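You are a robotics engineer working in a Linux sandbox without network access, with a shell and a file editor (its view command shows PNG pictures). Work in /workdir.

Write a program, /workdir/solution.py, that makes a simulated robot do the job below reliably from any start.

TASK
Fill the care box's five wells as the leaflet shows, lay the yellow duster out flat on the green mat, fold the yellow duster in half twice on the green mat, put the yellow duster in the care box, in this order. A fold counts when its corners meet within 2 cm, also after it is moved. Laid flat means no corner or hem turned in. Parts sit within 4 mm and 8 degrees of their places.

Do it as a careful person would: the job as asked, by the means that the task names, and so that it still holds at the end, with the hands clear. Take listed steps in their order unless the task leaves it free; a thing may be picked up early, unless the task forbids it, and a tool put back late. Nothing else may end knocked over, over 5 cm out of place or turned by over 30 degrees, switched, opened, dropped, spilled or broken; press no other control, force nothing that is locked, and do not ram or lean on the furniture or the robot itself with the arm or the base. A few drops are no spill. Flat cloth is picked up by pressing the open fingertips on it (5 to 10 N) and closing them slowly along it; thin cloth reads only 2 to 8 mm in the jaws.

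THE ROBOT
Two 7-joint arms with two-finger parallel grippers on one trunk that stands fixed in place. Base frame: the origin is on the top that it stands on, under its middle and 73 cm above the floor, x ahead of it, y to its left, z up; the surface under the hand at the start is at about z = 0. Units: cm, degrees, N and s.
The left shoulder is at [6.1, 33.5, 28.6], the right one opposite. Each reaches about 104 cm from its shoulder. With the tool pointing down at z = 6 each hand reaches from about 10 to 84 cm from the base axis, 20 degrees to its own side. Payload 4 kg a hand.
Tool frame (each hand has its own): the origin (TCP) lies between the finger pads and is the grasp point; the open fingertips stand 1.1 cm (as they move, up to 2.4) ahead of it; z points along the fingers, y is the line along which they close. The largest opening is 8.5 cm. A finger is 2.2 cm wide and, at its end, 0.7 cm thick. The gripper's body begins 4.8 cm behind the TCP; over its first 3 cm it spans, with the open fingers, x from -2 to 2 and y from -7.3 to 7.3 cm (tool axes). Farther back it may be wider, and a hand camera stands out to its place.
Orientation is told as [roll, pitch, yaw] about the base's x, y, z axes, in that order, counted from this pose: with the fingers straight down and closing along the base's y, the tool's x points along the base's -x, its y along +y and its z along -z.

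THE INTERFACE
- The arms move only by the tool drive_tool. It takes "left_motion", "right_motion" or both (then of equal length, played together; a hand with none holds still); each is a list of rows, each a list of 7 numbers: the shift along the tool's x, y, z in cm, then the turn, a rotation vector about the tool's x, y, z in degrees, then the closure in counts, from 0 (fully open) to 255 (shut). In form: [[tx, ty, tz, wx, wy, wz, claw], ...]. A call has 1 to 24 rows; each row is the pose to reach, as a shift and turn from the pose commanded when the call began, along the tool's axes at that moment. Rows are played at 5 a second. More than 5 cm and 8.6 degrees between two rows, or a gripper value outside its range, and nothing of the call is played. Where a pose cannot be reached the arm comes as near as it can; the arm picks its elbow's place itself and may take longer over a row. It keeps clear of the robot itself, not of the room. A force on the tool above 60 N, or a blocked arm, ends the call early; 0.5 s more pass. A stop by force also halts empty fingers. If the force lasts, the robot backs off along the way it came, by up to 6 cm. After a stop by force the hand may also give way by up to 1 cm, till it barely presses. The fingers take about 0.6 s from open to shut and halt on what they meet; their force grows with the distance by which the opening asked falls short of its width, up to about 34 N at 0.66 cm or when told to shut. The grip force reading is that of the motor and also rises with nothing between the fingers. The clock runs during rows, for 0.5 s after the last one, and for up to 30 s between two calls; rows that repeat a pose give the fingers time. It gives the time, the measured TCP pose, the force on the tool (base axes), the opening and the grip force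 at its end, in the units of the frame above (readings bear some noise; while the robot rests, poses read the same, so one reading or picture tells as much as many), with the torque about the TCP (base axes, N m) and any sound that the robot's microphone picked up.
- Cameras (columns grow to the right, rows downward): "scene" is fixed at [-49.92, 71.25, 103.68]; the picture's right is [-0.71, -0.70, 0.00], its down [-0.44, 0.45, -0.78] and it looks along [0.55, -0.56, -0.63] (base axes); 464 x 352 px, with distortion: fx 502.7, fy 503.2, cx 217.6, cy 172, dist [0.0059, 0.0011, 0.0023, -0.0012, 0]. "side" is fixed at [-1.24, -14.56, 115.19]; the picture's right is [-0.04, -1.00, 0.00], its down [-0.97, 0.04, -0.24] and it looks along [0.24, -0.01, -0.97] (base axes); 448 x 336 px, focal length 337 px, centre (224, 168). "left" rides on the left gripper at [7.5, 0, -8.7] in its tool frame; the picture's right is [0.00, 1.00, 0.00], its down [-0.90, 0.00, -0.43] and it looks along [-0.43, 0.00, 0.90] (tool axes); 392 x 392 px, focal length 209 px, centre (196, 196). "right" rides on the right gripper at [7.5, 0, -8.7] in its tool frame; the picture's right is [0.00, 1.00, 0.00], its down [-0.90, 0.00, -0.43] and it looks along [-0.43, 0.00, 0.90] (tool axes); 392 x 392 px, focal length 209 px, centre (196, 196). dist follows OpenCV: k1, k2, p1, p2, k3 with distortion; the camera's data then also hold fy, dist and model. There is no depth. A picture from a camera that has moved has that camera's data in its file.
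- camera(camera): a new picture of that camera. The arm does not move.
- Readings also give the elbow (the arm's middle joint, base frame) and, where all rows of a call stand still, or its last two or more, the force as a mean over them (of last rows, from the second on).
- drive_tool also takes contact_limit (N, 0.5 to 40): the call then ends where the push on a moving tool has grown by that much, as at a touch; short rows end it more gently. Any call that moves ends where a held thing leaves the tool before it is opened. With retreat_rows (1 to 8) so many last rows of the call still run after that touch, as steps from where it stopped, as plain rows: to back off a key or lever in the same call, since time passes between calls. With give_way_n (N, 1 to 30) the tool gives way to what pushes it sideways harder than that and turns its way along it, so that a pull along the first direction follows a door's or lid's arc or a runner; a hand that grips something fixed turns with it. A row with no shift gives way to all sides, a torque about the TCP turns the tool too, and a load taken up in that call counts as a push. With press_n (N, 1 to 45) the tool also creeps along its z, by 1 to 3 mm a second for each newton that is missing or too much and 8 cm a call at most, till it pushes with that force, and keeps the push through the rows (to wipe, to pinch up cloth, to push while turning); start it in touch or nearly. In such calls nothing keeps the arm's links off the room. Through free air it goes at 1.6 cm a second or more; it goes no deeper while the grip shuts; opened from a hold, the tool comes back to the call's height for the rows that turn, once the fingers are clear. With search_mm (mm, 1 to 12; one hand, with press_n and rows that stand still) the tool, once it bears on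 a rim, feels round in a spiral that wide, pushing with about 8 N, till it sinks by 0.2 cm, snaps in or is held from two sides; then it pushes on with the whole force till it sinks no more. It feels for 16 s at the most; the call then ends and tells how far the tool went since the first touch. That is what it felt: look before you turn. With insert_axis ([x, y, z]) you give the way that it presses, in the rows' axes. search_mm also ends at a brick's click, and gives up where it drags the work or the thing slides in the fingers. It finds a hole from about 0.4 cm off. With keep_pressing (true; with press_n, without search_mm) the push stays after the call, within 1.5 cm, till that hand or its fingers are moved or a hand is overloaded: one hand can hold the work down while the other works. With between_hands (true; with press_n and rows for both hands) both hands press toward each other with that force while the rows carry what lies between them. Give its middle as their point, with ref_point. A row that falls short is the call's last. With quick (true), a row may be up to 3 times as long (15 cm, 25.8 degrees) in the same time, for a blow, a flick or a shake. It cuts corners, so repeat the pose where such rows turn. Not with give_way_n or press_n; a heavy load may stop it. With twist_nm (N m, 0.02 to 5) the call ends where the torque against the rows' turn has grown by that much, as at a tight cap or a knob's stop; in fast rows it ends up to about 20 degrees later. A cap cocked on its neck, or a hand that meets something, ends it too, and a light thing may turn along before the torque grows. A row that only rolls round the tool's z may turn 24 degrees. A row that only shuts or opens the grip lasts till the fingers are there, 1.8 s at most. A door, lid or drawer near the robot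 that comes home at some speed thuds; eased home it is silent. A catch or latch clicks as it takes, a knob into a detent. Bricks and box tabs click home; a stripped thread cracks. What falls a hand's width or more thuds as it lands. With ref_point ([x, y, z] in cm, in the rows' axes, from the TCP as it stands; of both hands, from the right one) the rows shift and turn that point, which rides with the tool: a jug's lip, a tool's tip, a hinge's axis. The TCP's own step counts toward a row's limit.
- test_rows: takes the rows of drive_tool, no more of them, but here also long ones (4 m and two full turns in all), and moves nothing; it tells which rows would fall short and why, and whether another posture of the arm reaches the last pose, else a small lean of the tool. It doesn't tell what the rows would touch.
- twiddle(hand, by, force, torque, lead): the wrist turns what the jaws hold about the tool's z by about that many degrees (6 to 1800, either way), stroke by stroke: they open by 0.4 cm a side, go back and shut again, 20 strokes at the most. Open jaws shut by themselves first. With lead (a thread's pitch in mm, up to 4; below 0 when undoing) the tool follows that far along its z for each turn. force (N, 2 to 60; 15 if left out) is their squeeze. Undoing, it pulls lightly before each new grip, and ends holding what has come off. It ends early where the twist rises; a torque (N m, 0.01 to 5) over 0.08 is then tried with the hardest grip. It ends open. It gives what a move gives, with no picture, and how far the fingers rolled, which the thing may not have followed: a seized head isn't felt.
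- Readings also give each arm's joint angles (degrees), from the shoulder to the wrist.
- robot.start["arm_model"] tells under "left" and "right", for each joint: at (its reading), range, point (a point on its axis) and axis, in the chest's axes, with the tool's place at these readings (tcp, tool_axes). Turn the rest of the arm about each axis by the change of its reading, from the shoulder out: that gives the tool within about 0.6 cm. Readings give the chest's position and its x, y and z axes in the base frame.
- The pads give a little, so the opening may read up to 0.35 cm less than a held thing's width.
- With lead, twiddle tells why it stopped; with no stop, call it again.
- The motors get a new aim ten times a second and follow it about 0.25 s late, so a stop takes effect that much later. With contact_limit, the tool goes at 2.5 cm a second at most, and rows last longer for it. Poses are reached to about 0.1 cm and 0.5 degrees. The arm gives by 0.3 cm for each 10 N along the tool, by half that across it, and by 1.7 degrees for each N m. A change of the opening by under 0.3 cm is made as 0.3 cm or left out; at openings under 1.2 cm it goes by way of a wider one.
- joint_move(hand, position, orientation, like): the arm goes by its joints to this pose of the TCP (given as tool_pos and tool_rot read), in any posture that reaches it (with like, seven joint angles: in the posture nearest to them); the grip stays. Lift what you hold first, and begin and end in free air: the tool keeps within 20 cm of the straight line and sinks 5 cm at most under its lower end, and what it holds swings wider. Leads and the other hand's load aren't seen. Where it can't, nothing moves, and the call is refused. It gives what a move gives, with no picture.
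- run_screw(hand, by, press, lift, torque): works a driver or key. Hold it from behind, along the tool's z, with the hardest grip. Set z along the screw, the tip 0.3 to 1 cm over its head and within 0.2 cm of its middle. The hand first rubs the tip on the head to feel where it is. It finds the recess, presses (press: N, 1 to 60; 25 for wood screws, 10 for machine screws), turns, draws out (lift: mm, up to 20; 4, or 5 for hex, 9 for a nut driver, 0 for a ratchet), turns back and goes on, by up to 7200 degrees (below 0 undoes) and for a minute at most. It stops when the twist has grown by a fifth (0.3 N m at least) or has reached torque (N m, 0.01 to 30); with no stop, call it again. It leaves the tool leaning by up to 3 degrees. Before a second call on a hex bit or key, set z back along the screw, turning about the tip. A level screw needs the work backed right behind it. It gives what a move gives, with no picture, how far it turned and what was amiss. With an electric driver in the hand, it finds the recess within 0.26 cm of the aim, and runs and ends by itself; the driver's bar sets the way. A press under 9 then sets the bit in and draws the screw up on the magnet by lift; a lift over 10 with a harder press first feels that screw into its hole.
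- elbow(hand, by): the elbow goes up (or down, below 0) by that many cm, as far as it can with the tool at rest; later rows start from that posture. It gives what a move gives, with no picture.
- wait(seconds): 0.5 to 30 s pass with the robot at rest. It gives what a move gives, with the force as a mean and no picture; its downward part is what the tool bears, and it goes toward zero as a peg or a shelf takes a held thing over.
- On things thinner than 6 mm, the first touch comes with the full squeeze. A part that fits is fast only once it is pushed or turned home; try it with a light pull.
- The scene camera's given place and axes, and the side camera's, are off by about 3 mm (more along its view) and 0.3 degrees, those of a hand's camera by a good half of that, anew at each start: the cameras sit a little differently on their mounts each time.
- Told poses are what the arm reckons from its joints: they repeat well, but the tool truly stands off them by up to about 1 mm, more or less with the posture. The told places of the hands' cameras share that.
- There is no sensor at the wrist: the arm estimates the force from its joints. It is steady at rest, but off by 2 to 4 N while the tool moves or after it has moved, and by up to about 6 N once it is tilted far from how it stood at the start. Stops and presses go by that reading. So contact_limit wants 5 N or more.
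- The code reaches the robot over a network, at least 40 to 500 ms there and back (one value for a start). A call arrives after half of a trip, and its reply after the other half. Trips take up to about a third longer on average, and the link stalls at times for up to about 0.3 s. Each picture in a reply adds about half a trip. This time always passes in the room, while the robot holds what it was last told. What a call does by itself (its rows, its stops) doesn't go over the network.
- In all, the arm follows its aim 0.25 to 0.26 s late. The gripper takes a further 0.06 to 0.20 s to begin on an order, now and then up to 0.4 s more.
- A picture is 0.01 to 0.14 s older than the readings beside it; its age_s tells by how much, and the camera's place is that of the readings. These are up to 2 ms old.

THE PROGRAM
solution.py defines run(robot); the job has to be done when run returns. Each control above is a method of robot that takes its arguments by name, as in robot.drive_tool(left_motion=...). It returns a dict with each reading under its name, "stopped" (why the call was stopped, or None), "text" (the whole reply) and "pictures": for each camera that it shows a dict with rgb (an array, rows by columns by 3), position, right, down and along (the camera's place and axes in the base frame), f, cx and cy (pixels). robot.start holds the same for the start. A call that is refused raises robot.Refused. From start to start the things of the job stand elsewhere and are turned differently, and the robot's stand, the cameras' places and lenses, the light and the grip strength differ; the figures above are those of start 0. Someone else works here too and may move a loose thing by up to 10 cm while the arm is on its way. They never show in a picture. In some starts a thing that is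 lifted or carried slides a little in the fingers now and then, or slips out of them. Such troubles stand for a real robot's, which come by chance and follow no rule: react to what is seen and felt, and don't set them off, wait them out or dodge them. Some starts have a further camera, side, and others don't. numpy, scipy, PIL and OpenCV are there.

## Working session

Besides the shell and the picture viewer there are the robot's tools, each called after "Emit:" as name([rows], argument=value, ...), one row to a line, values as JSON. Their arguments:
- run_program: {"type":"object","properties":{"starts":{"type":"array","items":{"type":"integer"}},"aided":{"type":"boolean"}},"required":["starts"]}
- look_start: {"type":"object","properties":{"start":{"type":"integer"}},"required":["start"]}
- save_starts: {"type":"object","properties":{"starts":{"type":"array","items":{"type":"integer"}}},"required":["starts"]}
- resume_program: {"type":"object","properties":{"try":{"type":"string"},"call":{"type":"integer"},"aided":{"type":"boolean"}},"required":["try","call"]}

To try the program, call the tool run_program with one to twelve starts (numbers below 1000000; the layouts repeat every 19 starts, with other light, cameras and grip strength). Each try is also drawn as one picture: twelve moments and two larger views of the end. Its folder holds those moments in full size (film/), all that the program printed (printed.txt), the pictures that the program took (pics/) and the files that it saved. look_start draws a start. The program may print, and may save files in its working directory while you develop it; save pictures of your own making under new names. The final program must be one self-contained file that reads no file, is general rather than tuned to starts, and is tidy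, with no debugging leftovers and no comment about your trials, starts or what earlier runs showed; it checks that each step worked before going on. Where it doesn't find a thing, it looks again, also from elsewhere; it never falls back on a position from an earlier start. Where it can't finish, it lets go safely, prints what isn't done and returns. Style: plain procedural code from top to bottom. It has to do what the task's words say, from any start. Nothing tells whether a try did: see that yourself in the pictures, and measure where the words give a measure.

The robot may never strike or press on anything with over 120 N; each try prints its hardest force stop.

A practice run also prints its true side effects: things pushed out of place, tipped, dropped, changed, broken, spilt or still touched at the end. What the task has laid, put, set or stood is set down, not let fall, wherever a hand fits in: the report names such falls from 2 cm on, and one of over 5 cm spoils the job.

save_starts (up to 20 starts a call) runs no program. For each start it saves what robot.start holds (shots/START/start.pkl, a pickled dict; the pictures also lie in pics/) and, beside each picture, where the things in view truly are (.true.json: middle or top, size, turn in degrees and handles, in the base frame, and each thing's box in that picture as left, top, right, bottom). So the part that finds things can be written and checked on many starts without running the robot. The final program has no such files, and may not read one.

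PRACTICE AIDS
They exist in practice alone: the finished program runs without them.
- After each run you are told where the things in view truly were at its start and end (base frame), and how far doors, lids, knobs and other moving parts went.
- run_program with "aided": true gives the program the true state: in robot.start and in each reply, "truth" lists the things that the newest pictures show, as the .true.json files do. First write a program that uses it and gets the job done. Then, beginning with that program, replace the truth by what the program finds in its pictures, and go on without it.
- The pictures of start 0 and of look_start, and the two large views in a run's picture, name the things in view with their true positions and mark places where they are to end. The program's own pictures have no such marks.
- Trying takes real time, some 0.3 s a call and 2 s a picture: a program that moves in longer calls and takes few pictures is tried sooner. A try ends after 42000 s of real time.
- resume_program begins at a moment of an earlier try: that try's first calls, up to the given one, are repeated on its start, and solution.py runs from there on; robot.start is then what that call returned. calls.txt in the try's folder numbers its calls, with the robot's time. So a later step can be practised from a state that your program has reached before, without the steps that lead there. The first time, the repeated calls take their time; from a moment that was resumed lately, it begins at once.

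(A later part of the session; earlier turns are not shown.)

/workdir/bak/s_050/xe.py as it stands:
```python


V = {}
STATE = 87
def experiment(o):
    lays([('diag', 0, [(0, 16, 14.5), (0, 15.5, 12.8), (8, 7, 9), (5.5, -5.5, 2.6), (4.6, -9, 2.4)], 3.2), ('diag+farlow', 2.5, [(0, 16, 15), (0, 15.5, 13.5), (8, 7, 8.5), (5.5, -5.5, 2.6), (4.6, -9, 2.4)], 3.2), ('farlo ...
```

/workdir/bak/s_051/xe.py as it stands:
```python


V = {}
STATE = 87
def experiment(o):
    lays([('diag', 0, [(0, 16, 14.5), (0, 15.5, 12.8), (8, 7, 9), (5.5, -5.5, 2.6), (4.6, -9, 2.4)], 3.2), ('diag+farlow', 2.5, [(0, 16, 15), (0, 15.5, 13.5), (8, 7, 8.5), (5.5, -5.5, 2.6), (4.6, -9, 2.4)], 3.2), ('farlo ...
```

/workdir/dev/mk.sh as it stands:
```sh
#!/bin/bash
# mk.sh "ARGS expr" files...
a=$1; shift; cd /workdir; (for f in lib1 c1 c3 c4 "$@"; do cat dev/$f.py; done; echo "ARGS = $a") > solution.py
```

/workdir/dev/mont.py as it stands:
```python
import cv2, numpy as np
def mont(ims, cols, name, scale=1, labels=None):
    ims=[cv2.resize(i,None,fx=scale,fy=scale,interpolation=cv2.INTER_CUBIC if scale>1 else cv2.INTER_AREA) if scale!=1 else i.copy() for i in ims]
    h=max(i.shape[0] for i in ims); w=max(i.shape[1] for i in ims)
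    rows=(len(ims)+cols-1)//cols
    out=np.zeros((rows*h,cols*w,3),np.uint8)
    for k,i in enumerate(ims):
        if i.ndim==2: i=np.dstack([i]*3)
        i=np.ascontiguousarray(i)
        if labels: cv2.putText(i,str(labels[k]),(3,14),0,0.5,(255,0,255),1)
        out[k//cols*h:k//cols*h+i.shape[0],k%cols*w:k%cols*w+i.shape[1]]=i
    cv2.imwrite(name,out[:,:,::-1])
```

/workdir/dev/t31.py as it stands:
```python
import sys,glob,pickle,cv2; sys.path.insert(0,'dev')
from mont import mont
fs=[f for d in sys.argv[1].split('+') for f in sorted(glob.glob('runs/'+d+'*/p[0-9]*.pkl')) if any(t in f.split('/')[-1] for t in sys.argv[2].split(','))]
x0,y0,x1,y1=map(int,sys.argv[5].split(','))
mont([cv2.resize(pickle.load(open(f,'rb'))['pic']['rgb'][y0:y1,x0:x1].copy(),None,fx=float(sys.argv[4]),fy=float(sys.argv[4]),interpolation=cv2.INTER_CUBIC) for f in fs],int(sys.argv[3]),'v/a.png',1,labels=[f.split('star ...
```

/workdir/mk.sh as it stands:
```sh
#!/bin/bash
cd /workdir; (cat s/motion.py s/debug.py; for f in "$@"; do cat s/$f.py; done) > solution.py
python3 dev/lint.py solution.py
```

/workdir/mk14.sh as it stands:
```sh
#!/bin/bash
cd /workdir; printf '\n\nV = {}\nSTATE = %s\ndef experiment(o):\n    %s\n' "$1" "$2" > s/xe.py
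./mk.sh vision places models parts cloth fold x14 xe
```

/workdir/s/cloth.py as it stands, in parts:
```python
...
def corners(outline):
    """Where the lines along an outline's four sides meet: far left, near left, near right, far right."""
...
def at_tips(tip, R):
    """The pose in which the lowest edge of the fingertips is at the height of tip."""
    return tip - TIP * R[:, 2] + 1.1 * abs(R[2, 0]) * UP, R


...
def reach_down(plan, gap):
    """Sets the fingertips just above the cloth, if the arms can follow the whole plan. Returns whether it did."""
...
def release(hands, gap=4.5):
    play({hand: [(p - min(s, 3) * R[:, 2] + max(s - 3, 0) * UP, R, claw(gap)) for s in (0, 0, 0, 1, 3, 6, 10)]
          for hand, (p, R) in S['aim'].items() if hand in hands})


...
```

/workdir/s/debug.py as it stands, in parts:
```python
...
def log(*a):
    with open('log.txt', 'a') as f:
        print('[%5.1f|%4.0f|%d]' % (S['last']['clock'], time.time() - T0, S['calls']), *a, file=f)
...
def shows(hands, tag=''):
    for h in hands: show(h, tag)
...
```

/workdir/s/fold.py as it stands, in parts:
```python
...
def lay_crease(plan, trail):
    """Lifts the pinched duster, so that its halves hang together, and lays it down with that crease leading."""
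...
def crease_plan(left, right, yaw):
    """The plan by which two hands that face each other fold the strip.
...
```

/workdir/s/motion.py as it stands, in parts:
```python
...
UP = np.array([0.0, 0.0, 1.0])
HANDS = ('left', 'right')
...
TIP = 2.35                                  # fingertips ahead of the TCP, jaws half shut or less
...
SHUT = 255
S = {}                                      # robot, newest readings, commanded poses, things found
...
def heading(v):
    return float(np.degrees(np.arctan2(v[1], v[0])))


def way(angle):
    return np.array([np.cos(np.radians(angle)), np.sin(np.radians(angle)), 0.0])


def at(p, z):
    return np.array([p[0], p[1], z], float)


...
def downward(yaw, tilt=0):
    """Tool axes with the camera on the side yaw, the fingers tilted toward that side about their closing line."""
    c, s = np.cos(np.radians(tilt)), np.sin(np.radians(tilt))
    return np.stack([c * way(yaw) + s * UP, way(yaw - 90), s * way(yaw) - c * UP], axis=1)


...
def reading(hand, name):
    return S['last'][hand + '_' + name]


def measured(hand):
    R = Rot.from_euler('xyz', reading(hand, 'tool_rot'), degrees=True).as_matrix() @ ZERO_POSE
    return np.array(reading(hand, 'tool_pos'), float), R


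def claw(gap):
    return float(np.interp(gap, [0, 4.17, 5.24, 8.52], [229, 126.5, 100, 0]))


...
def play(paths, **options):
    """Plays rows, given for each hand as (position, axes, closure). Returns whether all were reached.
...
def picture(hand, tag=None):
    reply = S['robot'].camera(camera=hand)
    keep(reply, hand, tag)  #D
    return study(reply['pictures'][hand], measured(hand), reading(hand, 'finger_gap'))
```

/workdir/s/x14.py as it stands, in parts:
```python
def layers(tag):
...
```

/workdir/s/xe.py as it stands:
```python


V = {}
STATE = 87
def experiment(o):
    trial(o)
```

View /workdir/v/a.png

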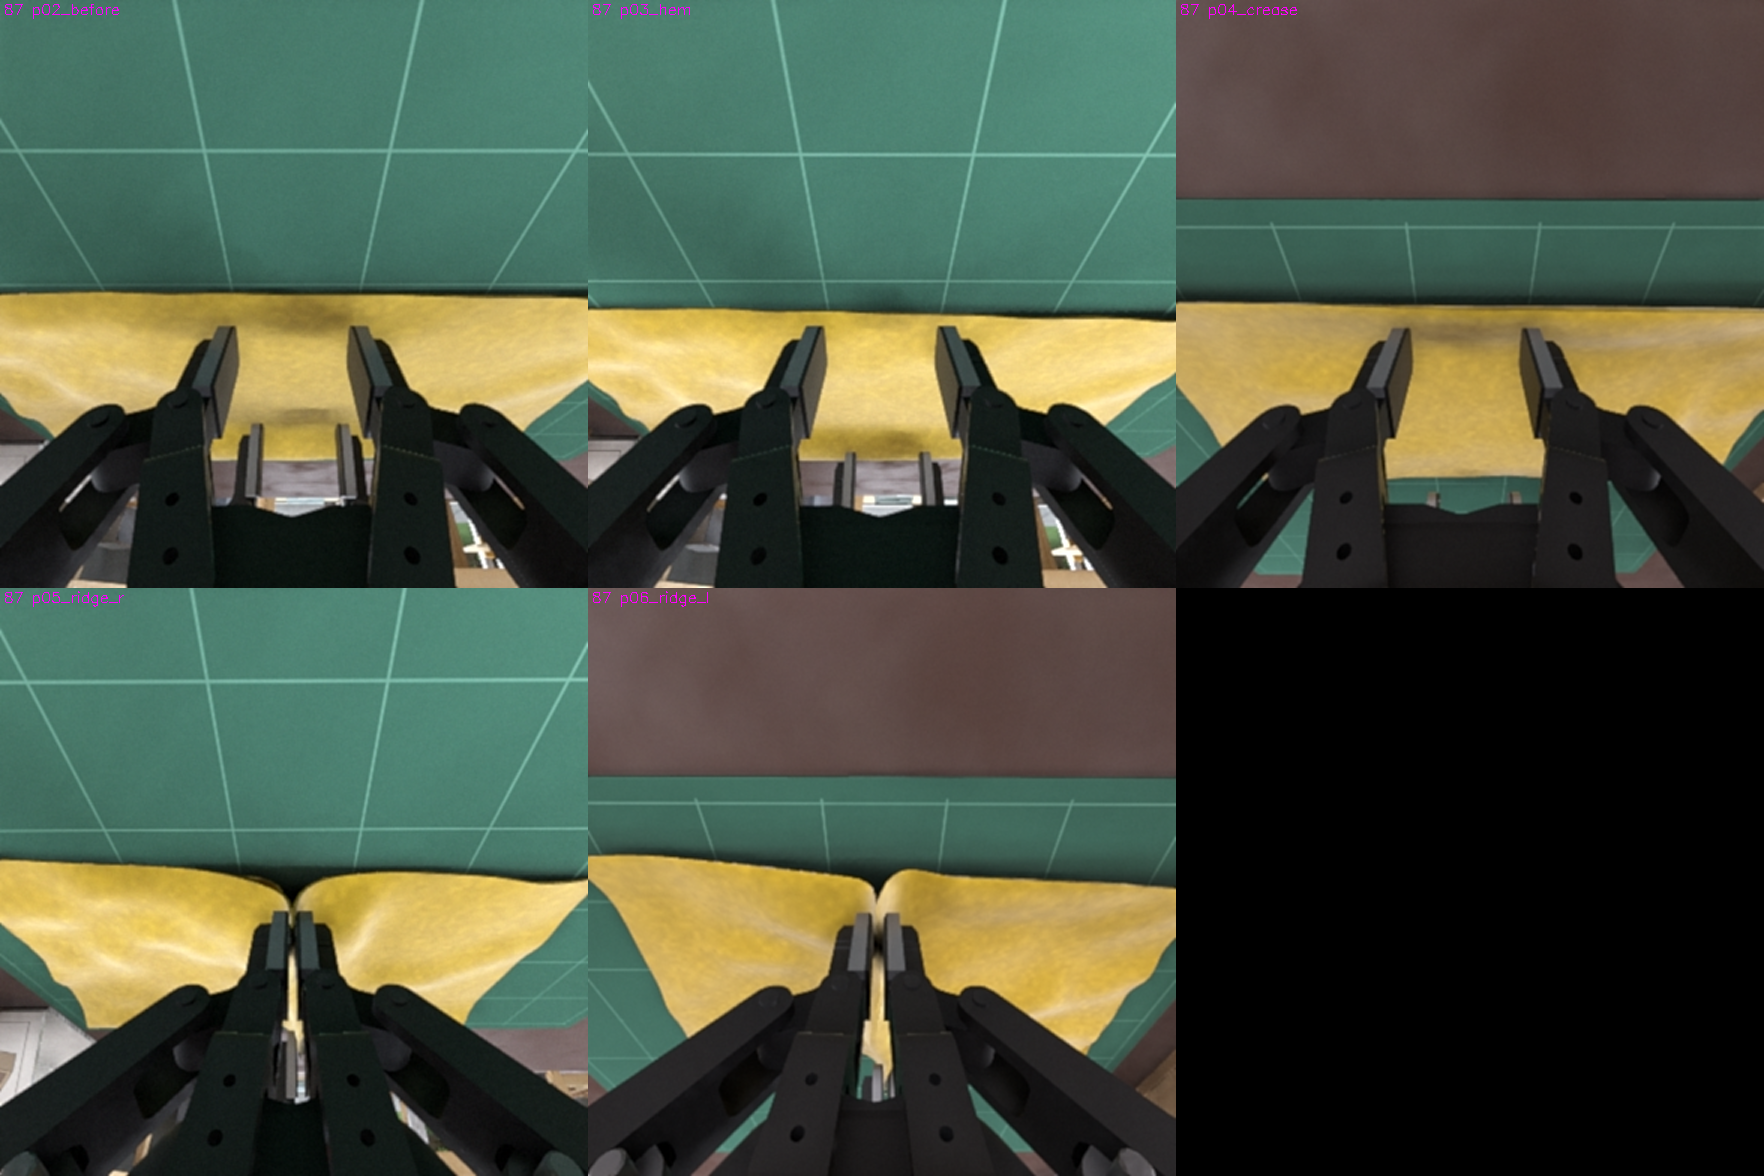

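```bash
cd /workdir; cat >> s/x14.py <<'E'


def wide(outline, bites=(5, 8), force=7, lean=-12, into=2.0, inset=1.25, asides=(0.6, 0.4), rows=10, hands=HANDS, least=0.36):
    far_left, near_left, near_right, far_right = corners(outline)
    far, near = (far_left + far_right) / 2, (near_left + near_right) / 2
    yaw = heading(far - near)
    back = way(yaw)
    far, near = far + asides[0] * way(yaw + 90), near + asides[1] * way(yaw + 90)
    axes = {'left': downward(yaw, -9), 'right': downward(yaw + 180, lean)}
    tips_ = {'left': far - inset * back, 'right': near + into * back}
    B = dict(zip(HANDS, bites))
    poses = {h: at_tips(at(tips_[h], 0.45), axes[h]) for h in HANDS}
    plan = dict(crease_plan(tips_['left'], tips_['right'], yaw), poses=poses)
    assert reach_down(plan, max(bites))
    ahead = lambda gap: np.sqrt(5.7 ** 2 - (gap / 2 - 0.6) ** 2) - 3.3
    play({h: [(S['aim'][h][0], axes[h], claw(B[h]))] * 2 + [(S['aim'][h][0] + (TIP - ahead(B[h])) * axes[h][:, 2], axes[h], claw(B[h]))] * 2 for h in HANDS})
    layers('before'); picture('right', 'before')
    for shares in ([1] * 3 + list(np.linspace(1, 0.45, rows // 2 + 1)[1:]), list(np.linspace(0.45, 0, rows // 2 + 1)[1:]) + [0]):
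        play({h: [(S['aim'][h][0] - (ahead(f * B[h]) - ahead(reading(h, 'finger_gap'))) * axes[h][:, 2], axes[h], claw(f * B[h]) if f else SHUT) for f in shares] for h in hands}, press_n=force)
        layers('closing'); shows(HANDS); picture('right', 'closing')
    play({h: [(measured(h)[0] + z * UP, S['aim'][h][1], SHUT) for z in (0.2, 0.2, 0.7, 1.4, 2.2, 2.2)] for h in hands})
    log('GAPS', [reading(h, 'finger_gap') for h in HANDS]); layers('lifted')
    picture('right', 'ridge_r'); picture('left', 'ridge_l')
    if reading('right', 'finger_gap') > least:
        lay_crease(plan, 90)
        log('GAPS', [reading(h, 'finger_gap') for h in HANDS]); picture('right', 'laid_r')
        release(HANDS, 4)
        layers('free')
E
./mk14.sh 87 "wide(o, bites=(8, 8))"
```

```text
(no output)
```

Emit:
resume_program(try="047_start87", call=98, aided=true)

```text
start 87: the program ran to its end; ended at 243 s after 18 calls; force stops 0; side effects: none; picture: runs/053_start87/film.png
truly, at the start (base frame, cm): oak oil bottle middle [16.0, -5.3, 5.3], turned 88.0 degrees; beeswax jar middle [9.0, -7.3, 2.4], turned 81.0 degrees; green touch-up pot middle [15.5, -23.0, 2.8], turned 50.0 degrees; blue touch-up pot middle [4.2, 10.0, 2.8], turned -114.0 degrees; cork block middle [7.8, -17.2, 3.5], turned 1.0 degrees; yellow duster middle [21.0, 59.2, 1.7], its own corners [[29.1, 60.4, 0.1], [20.1, 58.9, 0.1], [8.2, 60.8, 0.1], [24.6, 69.7, 0.1]], 31% lying open; green mat top [34.5, 28.5, 0.2], turned -90.0 degrees; care box top [39.1, -8.5, 0.8], turned -90.0 degrees; care box middle [36.0, -8.5, 1.8], turned -90.0 degrees; care leaflet middle [60.4, -14.0, 13.3], turned -90.0 degrees
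truly, at the end (base frame, cm): oak oil bottle middle [16.0, -5.3, 5.3], turned 88.0 degrees; beeswax jar middle [9.0, -7.3, 2.4], turned 81.0 degrees; green touch-up pot middle [15.5, -23.0, 2.8], turned 50.0 degrees; blue touch-up pot middle [4.2, 10.0, 2.8], turned -114.0 degrees; cork block middle [7.8, -17.2, 3.5], turned 1.0 degrees; yellow duster middle [40.9, 21.7, 0.7], its own corners [[34.1, 30.8, 0.3], [33.3, 28.6, 0.3], [33.5, 29.0, 0.5], [34.7, 29.9, 0.6]], 27% lying open; green mat top [34.5, 28.5, 0.2], turned -90.0 degrees; care box top [39.1, -8.5, 0.8], turned -90.0 degrees; care box middle [36.0, -8.5, 1.8], turned -90.0 degrees; care leaflet middle [60.4, -14.0, 13.3], turned -90.0 degrees
 before L3-L4 [ 0.5 -0.3 -0.1] L2-L1 [ 0.7 -0.2 -0.2] z [0.4 0.3 0.8 1. ] L3 [35.1 41. ] L2 [35.5  9.5]
 closing L3-L4 [ 0.3 -0.2 -0.1] L2-L1 [ 0.4 -0.2 -0.3] z [0.4 0.3 0.6 0.9] L3 [35.5 39.4] L2 [35.3 11.9]
  left [49.5, 25.99, 2.69] F [0.3, -0.4, 12.2] gap 3.96 gf 1.9 q [ -6  48 -23  97  21  48 -27]
  right [36.68, 26.08, 2.84] F [-1.0, -1.3, 12.3] gap 3.96 gf 3.6 q [ 55  65 -31  59  44  63  90]
 closing L3-L4 [ 0.4  0.2 -0.1] L2-L1 [ 0.3 -0.1 -0.2] z [0.4 0.3 0.7 0.9] L3 [35.8 37.9] L2 [35.6 13.3]
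  left [49.46, 26.04, 2.89] F [0.9, 2.1, 6.5] gap 0.43 gf 14.0 q [ -7  48 -23  97  20  49 -26]
  right [36.59, 25.97, 3.0] F [2.3, -1.0, 8.5] gap 0.79 gf 8.3 q [ 55  64 -30  60  45  62  89]
 GAPS [0.43, 0.41]
 lifted L3-L4 [0.8 0.6 0. ] L2-L1 [ 0.3 -0.2 -0.2] z [0.3 0.3 0.7 0.9] L3 [35.6 37.2] L2 [35.8 13. ]
 ridge  L3-L4 [0.8 0.6 0. ] L2-L1 [ 0.3 -0.2 -0.2] z [0.3 0.3 0.7 0.9] L3 [35.6 37.2] L2 [35.8 13. ]
 hang   y [ 1.43  1.23 -0.88 -1.77] x [-0.55  0.25  0.35 -0.05] z [3.4 2.6 1.3 3. ] MAX 3.3 D 0.35
 laid   y [-0.43  0.27  1.18 -1.02] x [-0.42  0.88  0.18 -0.62] z [0.4 0.6 0.3 0.3] MAX 2.3 D 1.45
 GAPS [0.43, 0.36]
 free   y [-0.58  0.32  1.22 -0.98] x [-0.4  0.8  0.2 -0.6] z [0.5 0.6 0.3 0.3] MAX 2.3 D 1.55
```

```bash
cd /workdir; ls runs/053_start87/*.pkl; python3 dev/t31.py 053 before,closing,ridge,laid 3 2.4 76,130,316,330
```

```text
runs/053_start87/p01_start.pkl
runs/053_start87/p02_before.pkl
runs/053_start87/p03_closing.pkl
runs/053_start87/p04_closing.pkl
runs/053_start87/p05_ridge_r.pkl
runs/053_start87/p06_ridge_l.pkl
runs/053_start87/p07_laid_r.pkl
```

View /workdir/v/a.png

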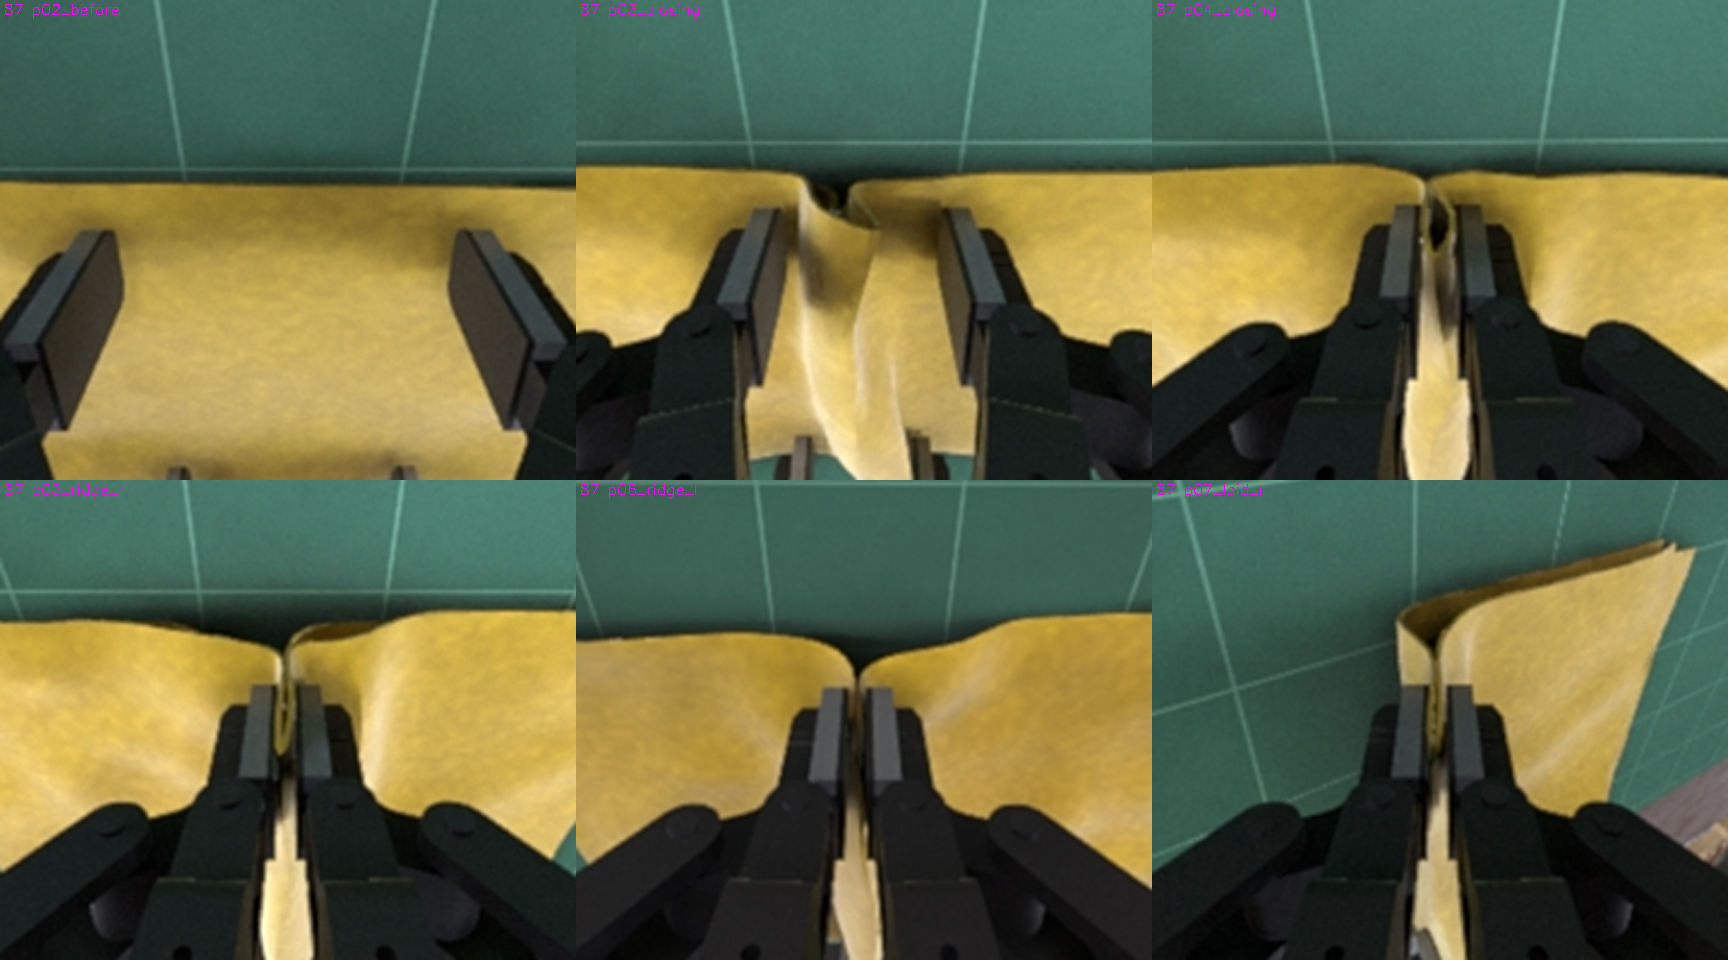

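```bash
cd /workdir; cat >> s/x14.py <<'E'


def ahead(gap):
    return np.sqrt(5.7 ** 2 - (gap / 2 - 0.6) ** 2) - 3.3


def tip_of(hand):
    p, R = measured(hand)
    return p + TIP * R[:, 2]


def squeeze(goals, force, rows, wait=3):
    starts = {h: reading(h, 'finger_gap') for h in goals}
    play({h: [(S['aim'][h][0] - (ahead(g) - ahead(starts[h])) * S['aim'][h][1][:, 2], S['aim'][h][1], claw(g) if g else SHUT)
              for g in [starts[h]] * wait + list(np.linspace(starts[h], goal, rows + 1)[1:]) + [goal]] for h, goal in goals.items()}, press_n=force)


def open_at(tip, R, gap):
    p, R = at_tips(tip, R)
    return p + (TIP - ahead(gap)) * R[:, 2], R, claw(gap)


def tall(outline, lbite=7, force=6, lean=-12, into=2.0, inset=1.25, asides=(0.6, 0.4), lift=5, stops=(3, 3), height=0.75, draw=0):
    far_left, near_left, near_right, far_right = corners(outline)
    far, near = (far_left + far_right) / 2, (near_left + near_right) / 2
    yaw = heading(far - near)
    back = way(yaw)
    left, right = far + asides[0] * way(yaw + 90) - inset * back, near + asides[1] * way(yaw + 90) + into * back
    axes = {'left': downward(yaw, -9), 'right': downward(yaw + 180, lean)}
    poses = {'left': open_at(at(left, 0.45), axes['left'], lbite)[:2], 'right': open_at(at(right, 0.45), axes['right'], 8.2)[:2]}
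    assert reach_down(dict(crease_plan(left, right, yaw), poses=poses), 8.2)
    play({h: [(*S['aim'][h], claw(g))] * 2 for h, g in zip(HANDS, (lbite, 8.2))})
    layers('before')
    squeeze({'left': 0, 'right': stops[0]}, force, 8)
    layers('first'); picture('right', 'first'); log('GAPS', [reading(h, 'finger_gap') for h in HANDS])
    if len(stops) > 1:
        play({'left': [(*at_tips(at(left + f * draw * back, z), downward(yaw, -9 - 8 * f)), SHUT) for z, f in zip(np.linspace(0.7, lift, 6), np.linspace(0, 1, 6))],
              'right': [open_at(at(right, z), axes['right'], g) for z, g in ((1, stops[0]), (1.3, stops[0]), (1.3, 5), (1.3, 7), (1.2, 8.2), (0.8, 8.2), (0.8, 8.2), (0.8, 8.2))]})
        left = left + draw * back
        layers('lifted'); picture('right', 'arch'); log('GAPS', [reading(h, 'finger_gap') for h in HANDS])
        squeeze({'right': stops[1]}, force, 6)
        layers('second'); picture('right', 'second')
    play({'right': [(*at_tips(at(right, height), axes['right']), c) for c in (claw(stops[-1]), claw(stops[-1]), claw(2), claw(1.3), SHUT, SHUT)]})
    log('GAPS', [reading(h, 'finger_gap') for h in HANDS]); picture('right', 'ridge_r')
    if 0.34 < reading('right', 'finger_gap') < 0.9:
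        lay_crease(crease_plan(left, right, yaw), 90)
        log('GAPS', [reading(h, 'finger_gap') for h in HANDS]); picture('right', 'laid_r')
        release(HANDS, 4)
        layers('free'); picture('right', 'free')
E
./mk14.sh 87 "tall(o)"
```

```text
(no output)
```

Emit:
resume_program(try="047_start87", call=98, aided=true)

```text
start 87: the program ran to its end; ended at 246 s after 19 calls; force stops 0; side effects: none; picture: runs/054_start87/film.png
truly, at the start (base frame, cm): oak oil bottle middle [16.0, -5.3, 5.3], turned 88.0 degrees; beeswax jar middle [9.0, -7.3, 2.4], turned 81.0 degrees; green touch-up pot middle [15.5, -23.0, 2.8], turned 50.0 degrees; blue touch-up pot middle [4.2, 10.0, 2.8], turned -114.0 degrees; cork block middle [7.8, -17.2, 3.5], turned 1.0 degrees; yellow duster middle [21.0, 59.2, 1.7], its own corners [[29.1, 60.4, 0.1], [20.1, 58.9, 0.1], [8.2, 60.8, 0.1], [24.6, 69.7, 0.1]], 31% lying open; green mat top [34.5, 28.5, 0.2], turned -90.0 degrees; care box top [39.1, -8.5, 0.8], turned -90.0 degrees; care box middle [36.0, -8.5, 1.8], turned -90.0 degrees; care leaflet middle [60.4, -14.0, 13.3], turned -90.0 degrees
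truly, at the end (base frame, cm): oak oil bottle middle [16.0, -5.3, 5.3], turned 88.0 degrees; beeswax jar middle [9.0, -7.3, 2.4], turned 81.0 degrees; green touch-up pot middle [15.5, -23.0, 2.8], turned 50.0 degrees; blue touch-up pot middle [4.2, 10.0, 2.8], turned -114.0 degrees; cork block middle [7.8, -17.2, 3.5], turned 1.0 degrees; yellow duster middle [40.8, 20.7, 1.1], its own corners [[33.1, 27.4, 0.3], [36.1, 22.8, 0.3], [31.9, 26.7, 0.3], [32.3, 26.2, 0.3]], 25% lying open; green mat top [34.5, 28.5, 0.2], turned -90.0 degrees; care box top [39.1, -8.5, 0.8], turned -90.0 degrees; care box middle [36.0, -8.5, 1.8], turned -90.0 degrees; care leaflet middle [60.4, -14.0, 13.3], turned -90.0 degrees
 before L3-L4 [ 0.5 -0.3 -0.1] L2-L1 [ 0.7 -0.3 -0.2] z [0.4 0.3 0.8 1. ] L3 [35.1 41. ] L2 [35.6  9.5]
 first  L3-L4 [ 0.4 -0.2 -0.1] L2-L1 [ 0.3 -0.2 -0.1] z [0.4 0.3 0.8 0.9] L3 [35.7 38.7] L2 [36.2 12.3]
 GAPS [0.41, 3.29]
 lifted L3-L4 [ 0.4 -0.2 -0.1] L2-L1 [ 0.3 -0.1 -0.1] z [0.4 0.3 0.8 0.9] L3 [36.5 37.8] L2 [37.8 13. ]
 GAPS [0.41, 8.23]
 second L3-L4 [ 0.3 -0.3 -0.1] L2-L1 [ 0.3 -0.4 -0.1] z [0.4 0.3 0.7 0.8] L3 [35.7 35.6] L2 [36.4 15.8]
 GAPS [0.41, 0.43]
 ridge  L3-L4 [ 0.4 -0.3 -0.1] L2-L1 [ 0.5 -0.6 -0.2] z [0.4 0.3 0.7 0.9] L3 [34.8 34.1] L2 [36.7 15.3]
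 hang   y [ 0.67  2.38  0.88 -3.93] x [-1.2 -0.  -0.2  1.4] z [7.7 6.1 4.6 7.4] MAX 6.6 D 2.20
 laid   y [ 0.9  0.3  1.7 -2.9] x [-1.57 -0.98 -0.38  2.92] z [0.3 0.3 0.3 0.3] MAX 5.9 D 2.00
 GAPS [0.41, 0.43]
 free   y [ 0.93  0.43  1.62 -2.97] x [-1.45 -1.05 -0.25  2.75] z [0.3 0.3 0.3 0.3] MAX 5.7 D 2.05
```

```bash
cd /workdir; python3 dev/t31.py 054 first,arch,second,ridge,laid,free 3 2.2 66,130,326,370
```

```text
(no output)
```

View /workdir/v/a.png

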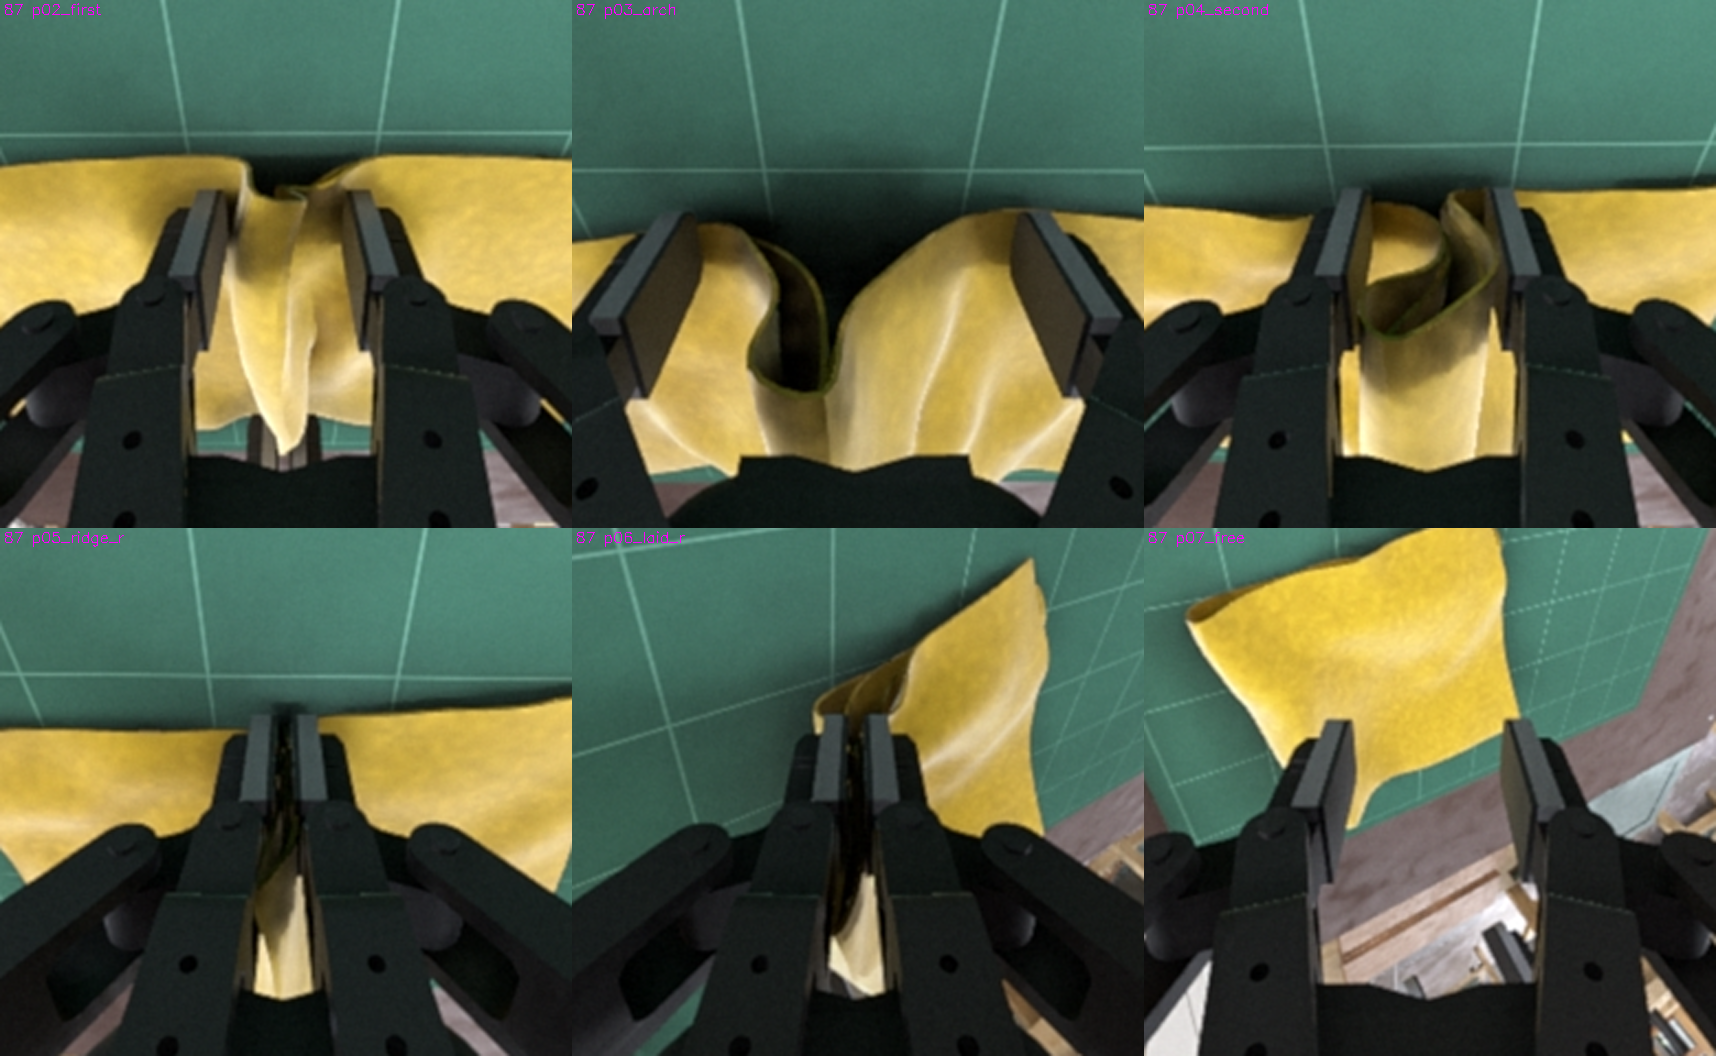

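```bash
cd /workdir; ls; wc -l s/*.py; cat mk.sh; cat mk14.sh; ls bak bak/s_050
```

```text
__pycache__
bak
dev
mk.sh
mk12.sh
mk14.sh
mk4.sh
mk6.sh
pics
runs
s
s_old
shots
solution.py
start0
v
   569 s/cloth.py
    33 s/debug.py
   134 s/fold.py
    28 s/main.py
   177 s/models.py
   311 s/motion.py
   499 s/parts.py
   109 s/places.py
    90 s/vision.py
    88 s/x1.py
    54 s/x10.py
   120 s/x11.py
   119 s/x12.py
    28 s/x13.py
   143 s/x14.py
     7 s/x2.py
     9 s/x3.py
    71 s/x4.py
    56 s/x5.py
    41 s/x6.py
    12 s/x7.py
    30 s/x8.py
    19 s/x9.py
     6 s/xe.py
    21 s/xo.py
  2774 total
#!/bin/bash
cd /workdir; (cat s/motion.py s/debug.py; for f in "$@"; do cat s/$f.py; done) > solution.py
python3 dev/lint.py solution.py
#!/bin/bash
cd /workdir; printf '\n\nV = {}\nSTATE = %s\ndef experiment(o):\n    %s\n' "$1" "$2" > s/xe.py
./mk.sh vision places models parts cloth fold x14 xe
bak:
s_044
s_045
s_045b
s_046
s_047
s_050
s_051

bak/s_050:
cloth.py
debug.py
fold.py
main.py
models.py
motion.py
parts.py
places.py
vision.py
x1.py
x10.py
x11.py
x12.py
x2.py
x3.py
x4.py
x5.py
x6.py
x7.py
x8.py
x9.py
xe.py
xo.py
```

```bash
cd /workdir; cat bak/s_050/fold.py
```

```text
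# ---------------------------------------------------------------- folding and stowing the duster

def lay_crease(plan, trail):
    """Lifts the pinched duster, so that its halves hang together, and lays it down with that crease leading."""
    du('ridge')  #D
    swing(plan['grips'], plan['lift'], step=3.2, hold=1)
    du('hang')  #D
    lay(plan['grips'], plan['lay'], plan.get('slant', 0))
    du('laid')  #D
    S.update(held=[measured(hand)[0] for hand in HANDS], trail=trail)


def fold_once(outline):
    """Folds the flat duster across. The middle of each side is measured from the hem that was not pinched."""
    far_left, near_left, near_right, far_right = corners(outline)
    sense = -np.sign(way(S['trail'])[0])
    left, right = ((far + near) / 2 + unit(far - near) * (sense * max(0, SIDE - dist(far, near)) / 2 - 0.25)
                   for far, near in ((far_left, near_left), (far_right, near_right)))
    inward, closing = 2 * unit(right - left), heading(left - right) - 90
    spots = {'left': (on_cloth(left + inward), closing, 5), 'right': (on_cloth(right - inward), closing, 5)}
    reach = max(11, NEAREST + 34 - S['mat'][0][0])
    plan = first_reached((plan for end in (on_mat(reach, -3), on_mat(reach - 0.7, -1.5), on_mat(reach, 1)) for margin in (6, 9)
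                          for plan in lay_plans(spots, lay_way(end, 0, 14.6, 28), wrap(-closing), 0.2, margin)), 4.6)
    if plan and take_cloth(plan['poses'], (left + right) / 2, 4.6, 10):
        lay_crease(plan, 180)
        release(HANDS, 5)
    return look_at_duster(on_mat(reach - 6.4, -2), 38, tag='fold1')


def crease_plan(left, right, yaw):
    """The plan by which two hands that face each other fold the strip."""
    middle, places = at(left + right, 0) / 2, lay_way(on_mat(4.6, -1), -90, 12.8, 21)
    return dict(cost=0, slant=42, grips={'left': (at(left - middle, 0), yaw), 'right': (at(right - middle, 0), yaw + 180)},
                lift=[(place, spin, 0.4) for place, spin, _ in lift_keys(middle, places[0], -yaw)],
                lay=[(at(place, max(place[2], 2.4)), -yaw, 0.4) for place in places[1:]])


def take_arch():
    """Shuts the right hand on both layers of the arch; from one side, if its crown props the jaws. Returns whether it has them."""
    p, R = S['aim']['right']
    for aside in (0, 1.5, -1.5):
        play({'right': [(p + f * aside * R[:, 1], R, c)
                        for f, c in zip((0, 0.5, 1, 1, 1), (claw(4), claw(2.5), claw(1.3), SHUT, SHUT))]})
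        log('GAPS', [reading(h, 'finger_gap') for h in HANDS]); picture('right', 'ridge_r')  #D
        if reading('right', 'finger_gap') < 0.75:
            return reading('right', 'finger_gap') > TWO_LAYERS
        play({'right': [(p, R, claw(4))] * 3})
    return False


def fold_again(outline):
    """Folds the strip in half.

    The left hand pinches the crease and draws it up and back. That raises both layers of the open side in an arch
    between the open fingers of the right hand, which takes it by its faces.
    """
    far_left, near_left, near_right, far_right = corners(outline)
    far, near = (far_left + far_right) / 2, (near_left + near_right) / 2
    yaw = heading(far - near)
    back, aside = way(yaw), 0.4 * way(yaw + 90)
    left, right, axes = at(far - V['inset'] * back + aside, 0.5), at(near + 1.8 * back + aside, 1.2), downward(yaw + 180, -20)
    poses = {'left': at_tips(left, downward(yaw, V['tilt'])), 'right': at_tips(right, axes)}
    plan = dict(crease_plan(left, right, yaw), poses=poses)
    if reach_down(plan, 4.4) or repose('right', (poses['right'][0] + [-4, -20, 20], axes)) and reach_down(plan, 4.4):
        move({'right': [(*poses['right'], claw(6.5))]}, hold=1)
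        picture('left', 'down_l')  #D
        if take_cloth({'left': poses['left']}, far if V['inset'] > 1.2 else near, 4.4, 6, TWO_LAYERS):
            picture('left', 'ridge_l'); picture('right', 'down_r')  #D
            p, R = measured('left')
            left, right = p + TIP * R[:, 2], right + 2.7 * back
            move({'left': [at_tips(at(left + draw * back, 5), downward(yaw, -17)) for draw in (0, 2.2)],
                  'right': [at_tips(right + draw * back, axes) for draw in (-2, 0)]}, step=1.5, hold=1)
            du('arch'); picture('right', 'arch')  #D
            if take_arch() and holds_cloth(HANDS):
                lay_crease(crease_plan(left + 2.2 * back, right, yaw), 90)
                log('GAPS', [reading(h, 'finger_gap') for h in HANDS]); picture('right', 'laid_r')  #D
        release(HANDS, 4)
    return look_at_duster(on_mat(4.6, 4, 0.7), 30, 'right', tag='fold2')


def is_folded(outline, depth, width, allowance):
    """Whether an outline is that of layers that lie on each other."""
    sides, cuts = measures(outline)
    return np.abs(sides - [width, depth, width, depth] - 0.5).max() < 0.9 + allowance and cuts.max() < 1.05 + allowance


def trail(outline, places, tag):
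    """Takes the packet by the middle of its second crease and trails it through places, which also squares its layers."""
    _, _, near_right, far_right = corners(outline)
    yaw = heading(far_right - near_right)
    place = on_cloth((far_right + near_right) / 2 + 0.85 * way(yaw + 90), 3)
    plan = dict(cost=0, poses={'right': leaning('right', place, yaw, 7 * way(yaw - 90))}, grips={'right': (ORIGIN, yaw)},
                lift=[(at(place, 6), 0, 0)], lay=[(p, S['box'][1] - yaw, 0) for p in places])
    if reach_down(plan, 3.1):
        pinch(['right'], 3.1, 8, {'right': way(yaw + 90)})
        du('taken'); picture('right', 'ridge_s')  #D
        if reading('right', 'finger_gap') > TWO_LAYERS:
            swing(plan['grips'], plan['lift'] + plan['lay'], step=2.5)
            du('carried'); picture('right', 'carried')  #D
        release(['right'], 5)
    return look_at_duster(at(places[-1] + 6 * way(90), floor_under(places[-1][None])[0] + 0.55), 32, 'right', tag=tag)


def lies_in_box(outline):
    local = (outline - in_box([3.1, 0, 0])) @ turn(UP, S['box'][1])
    return (np.abs(local[:, :2]) < [10.3, 11.9]).all()


def put_duster_away():
    """Spreads, folds and stows the duster. Where a step goes wrong it begins again with the spreading."""
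    shape = look_at_duster(on_mat(-8, 33), 46, tag='heap')
    S.update(held=[], trail=90)
    for allowance in (0, 0.1, 0.2, 0.3, 0.4, 0.5):
        S['done'] = 1
        outline = spread(shape)
        log('RESULT flat')  #D
        S['done'] = 2
        shape = fold_once(outline)
        pairs('fold1')  #D
        if not is_folded(shape['outline'], SIDE / 2, SIDE, allowance):
            continue
        shape = fold_again(shape['outline'])
        pairs('fold2')  #D
        for _ in range(3):
            if is_folded(shape['outline'], SIDE / 2, SIDE / 2, allowance + 0.1) and lies_on_mat(shape['outline']):
                S['done'] = 3
                shape = trail(shape['outline'], [in_box([3.1, y, z]) for y, z in ((10, 8), (0, 7), (-4, 4), (-6, 2.4))], 'stow')
                pairs('stow')  #D
                if is_folded(shape['outline'], SIDE / 2, SIDE / 2, allowance) and lies_in_box(shape['outline']):
                    return
    raise Failed('the duster does not stay folded')
```

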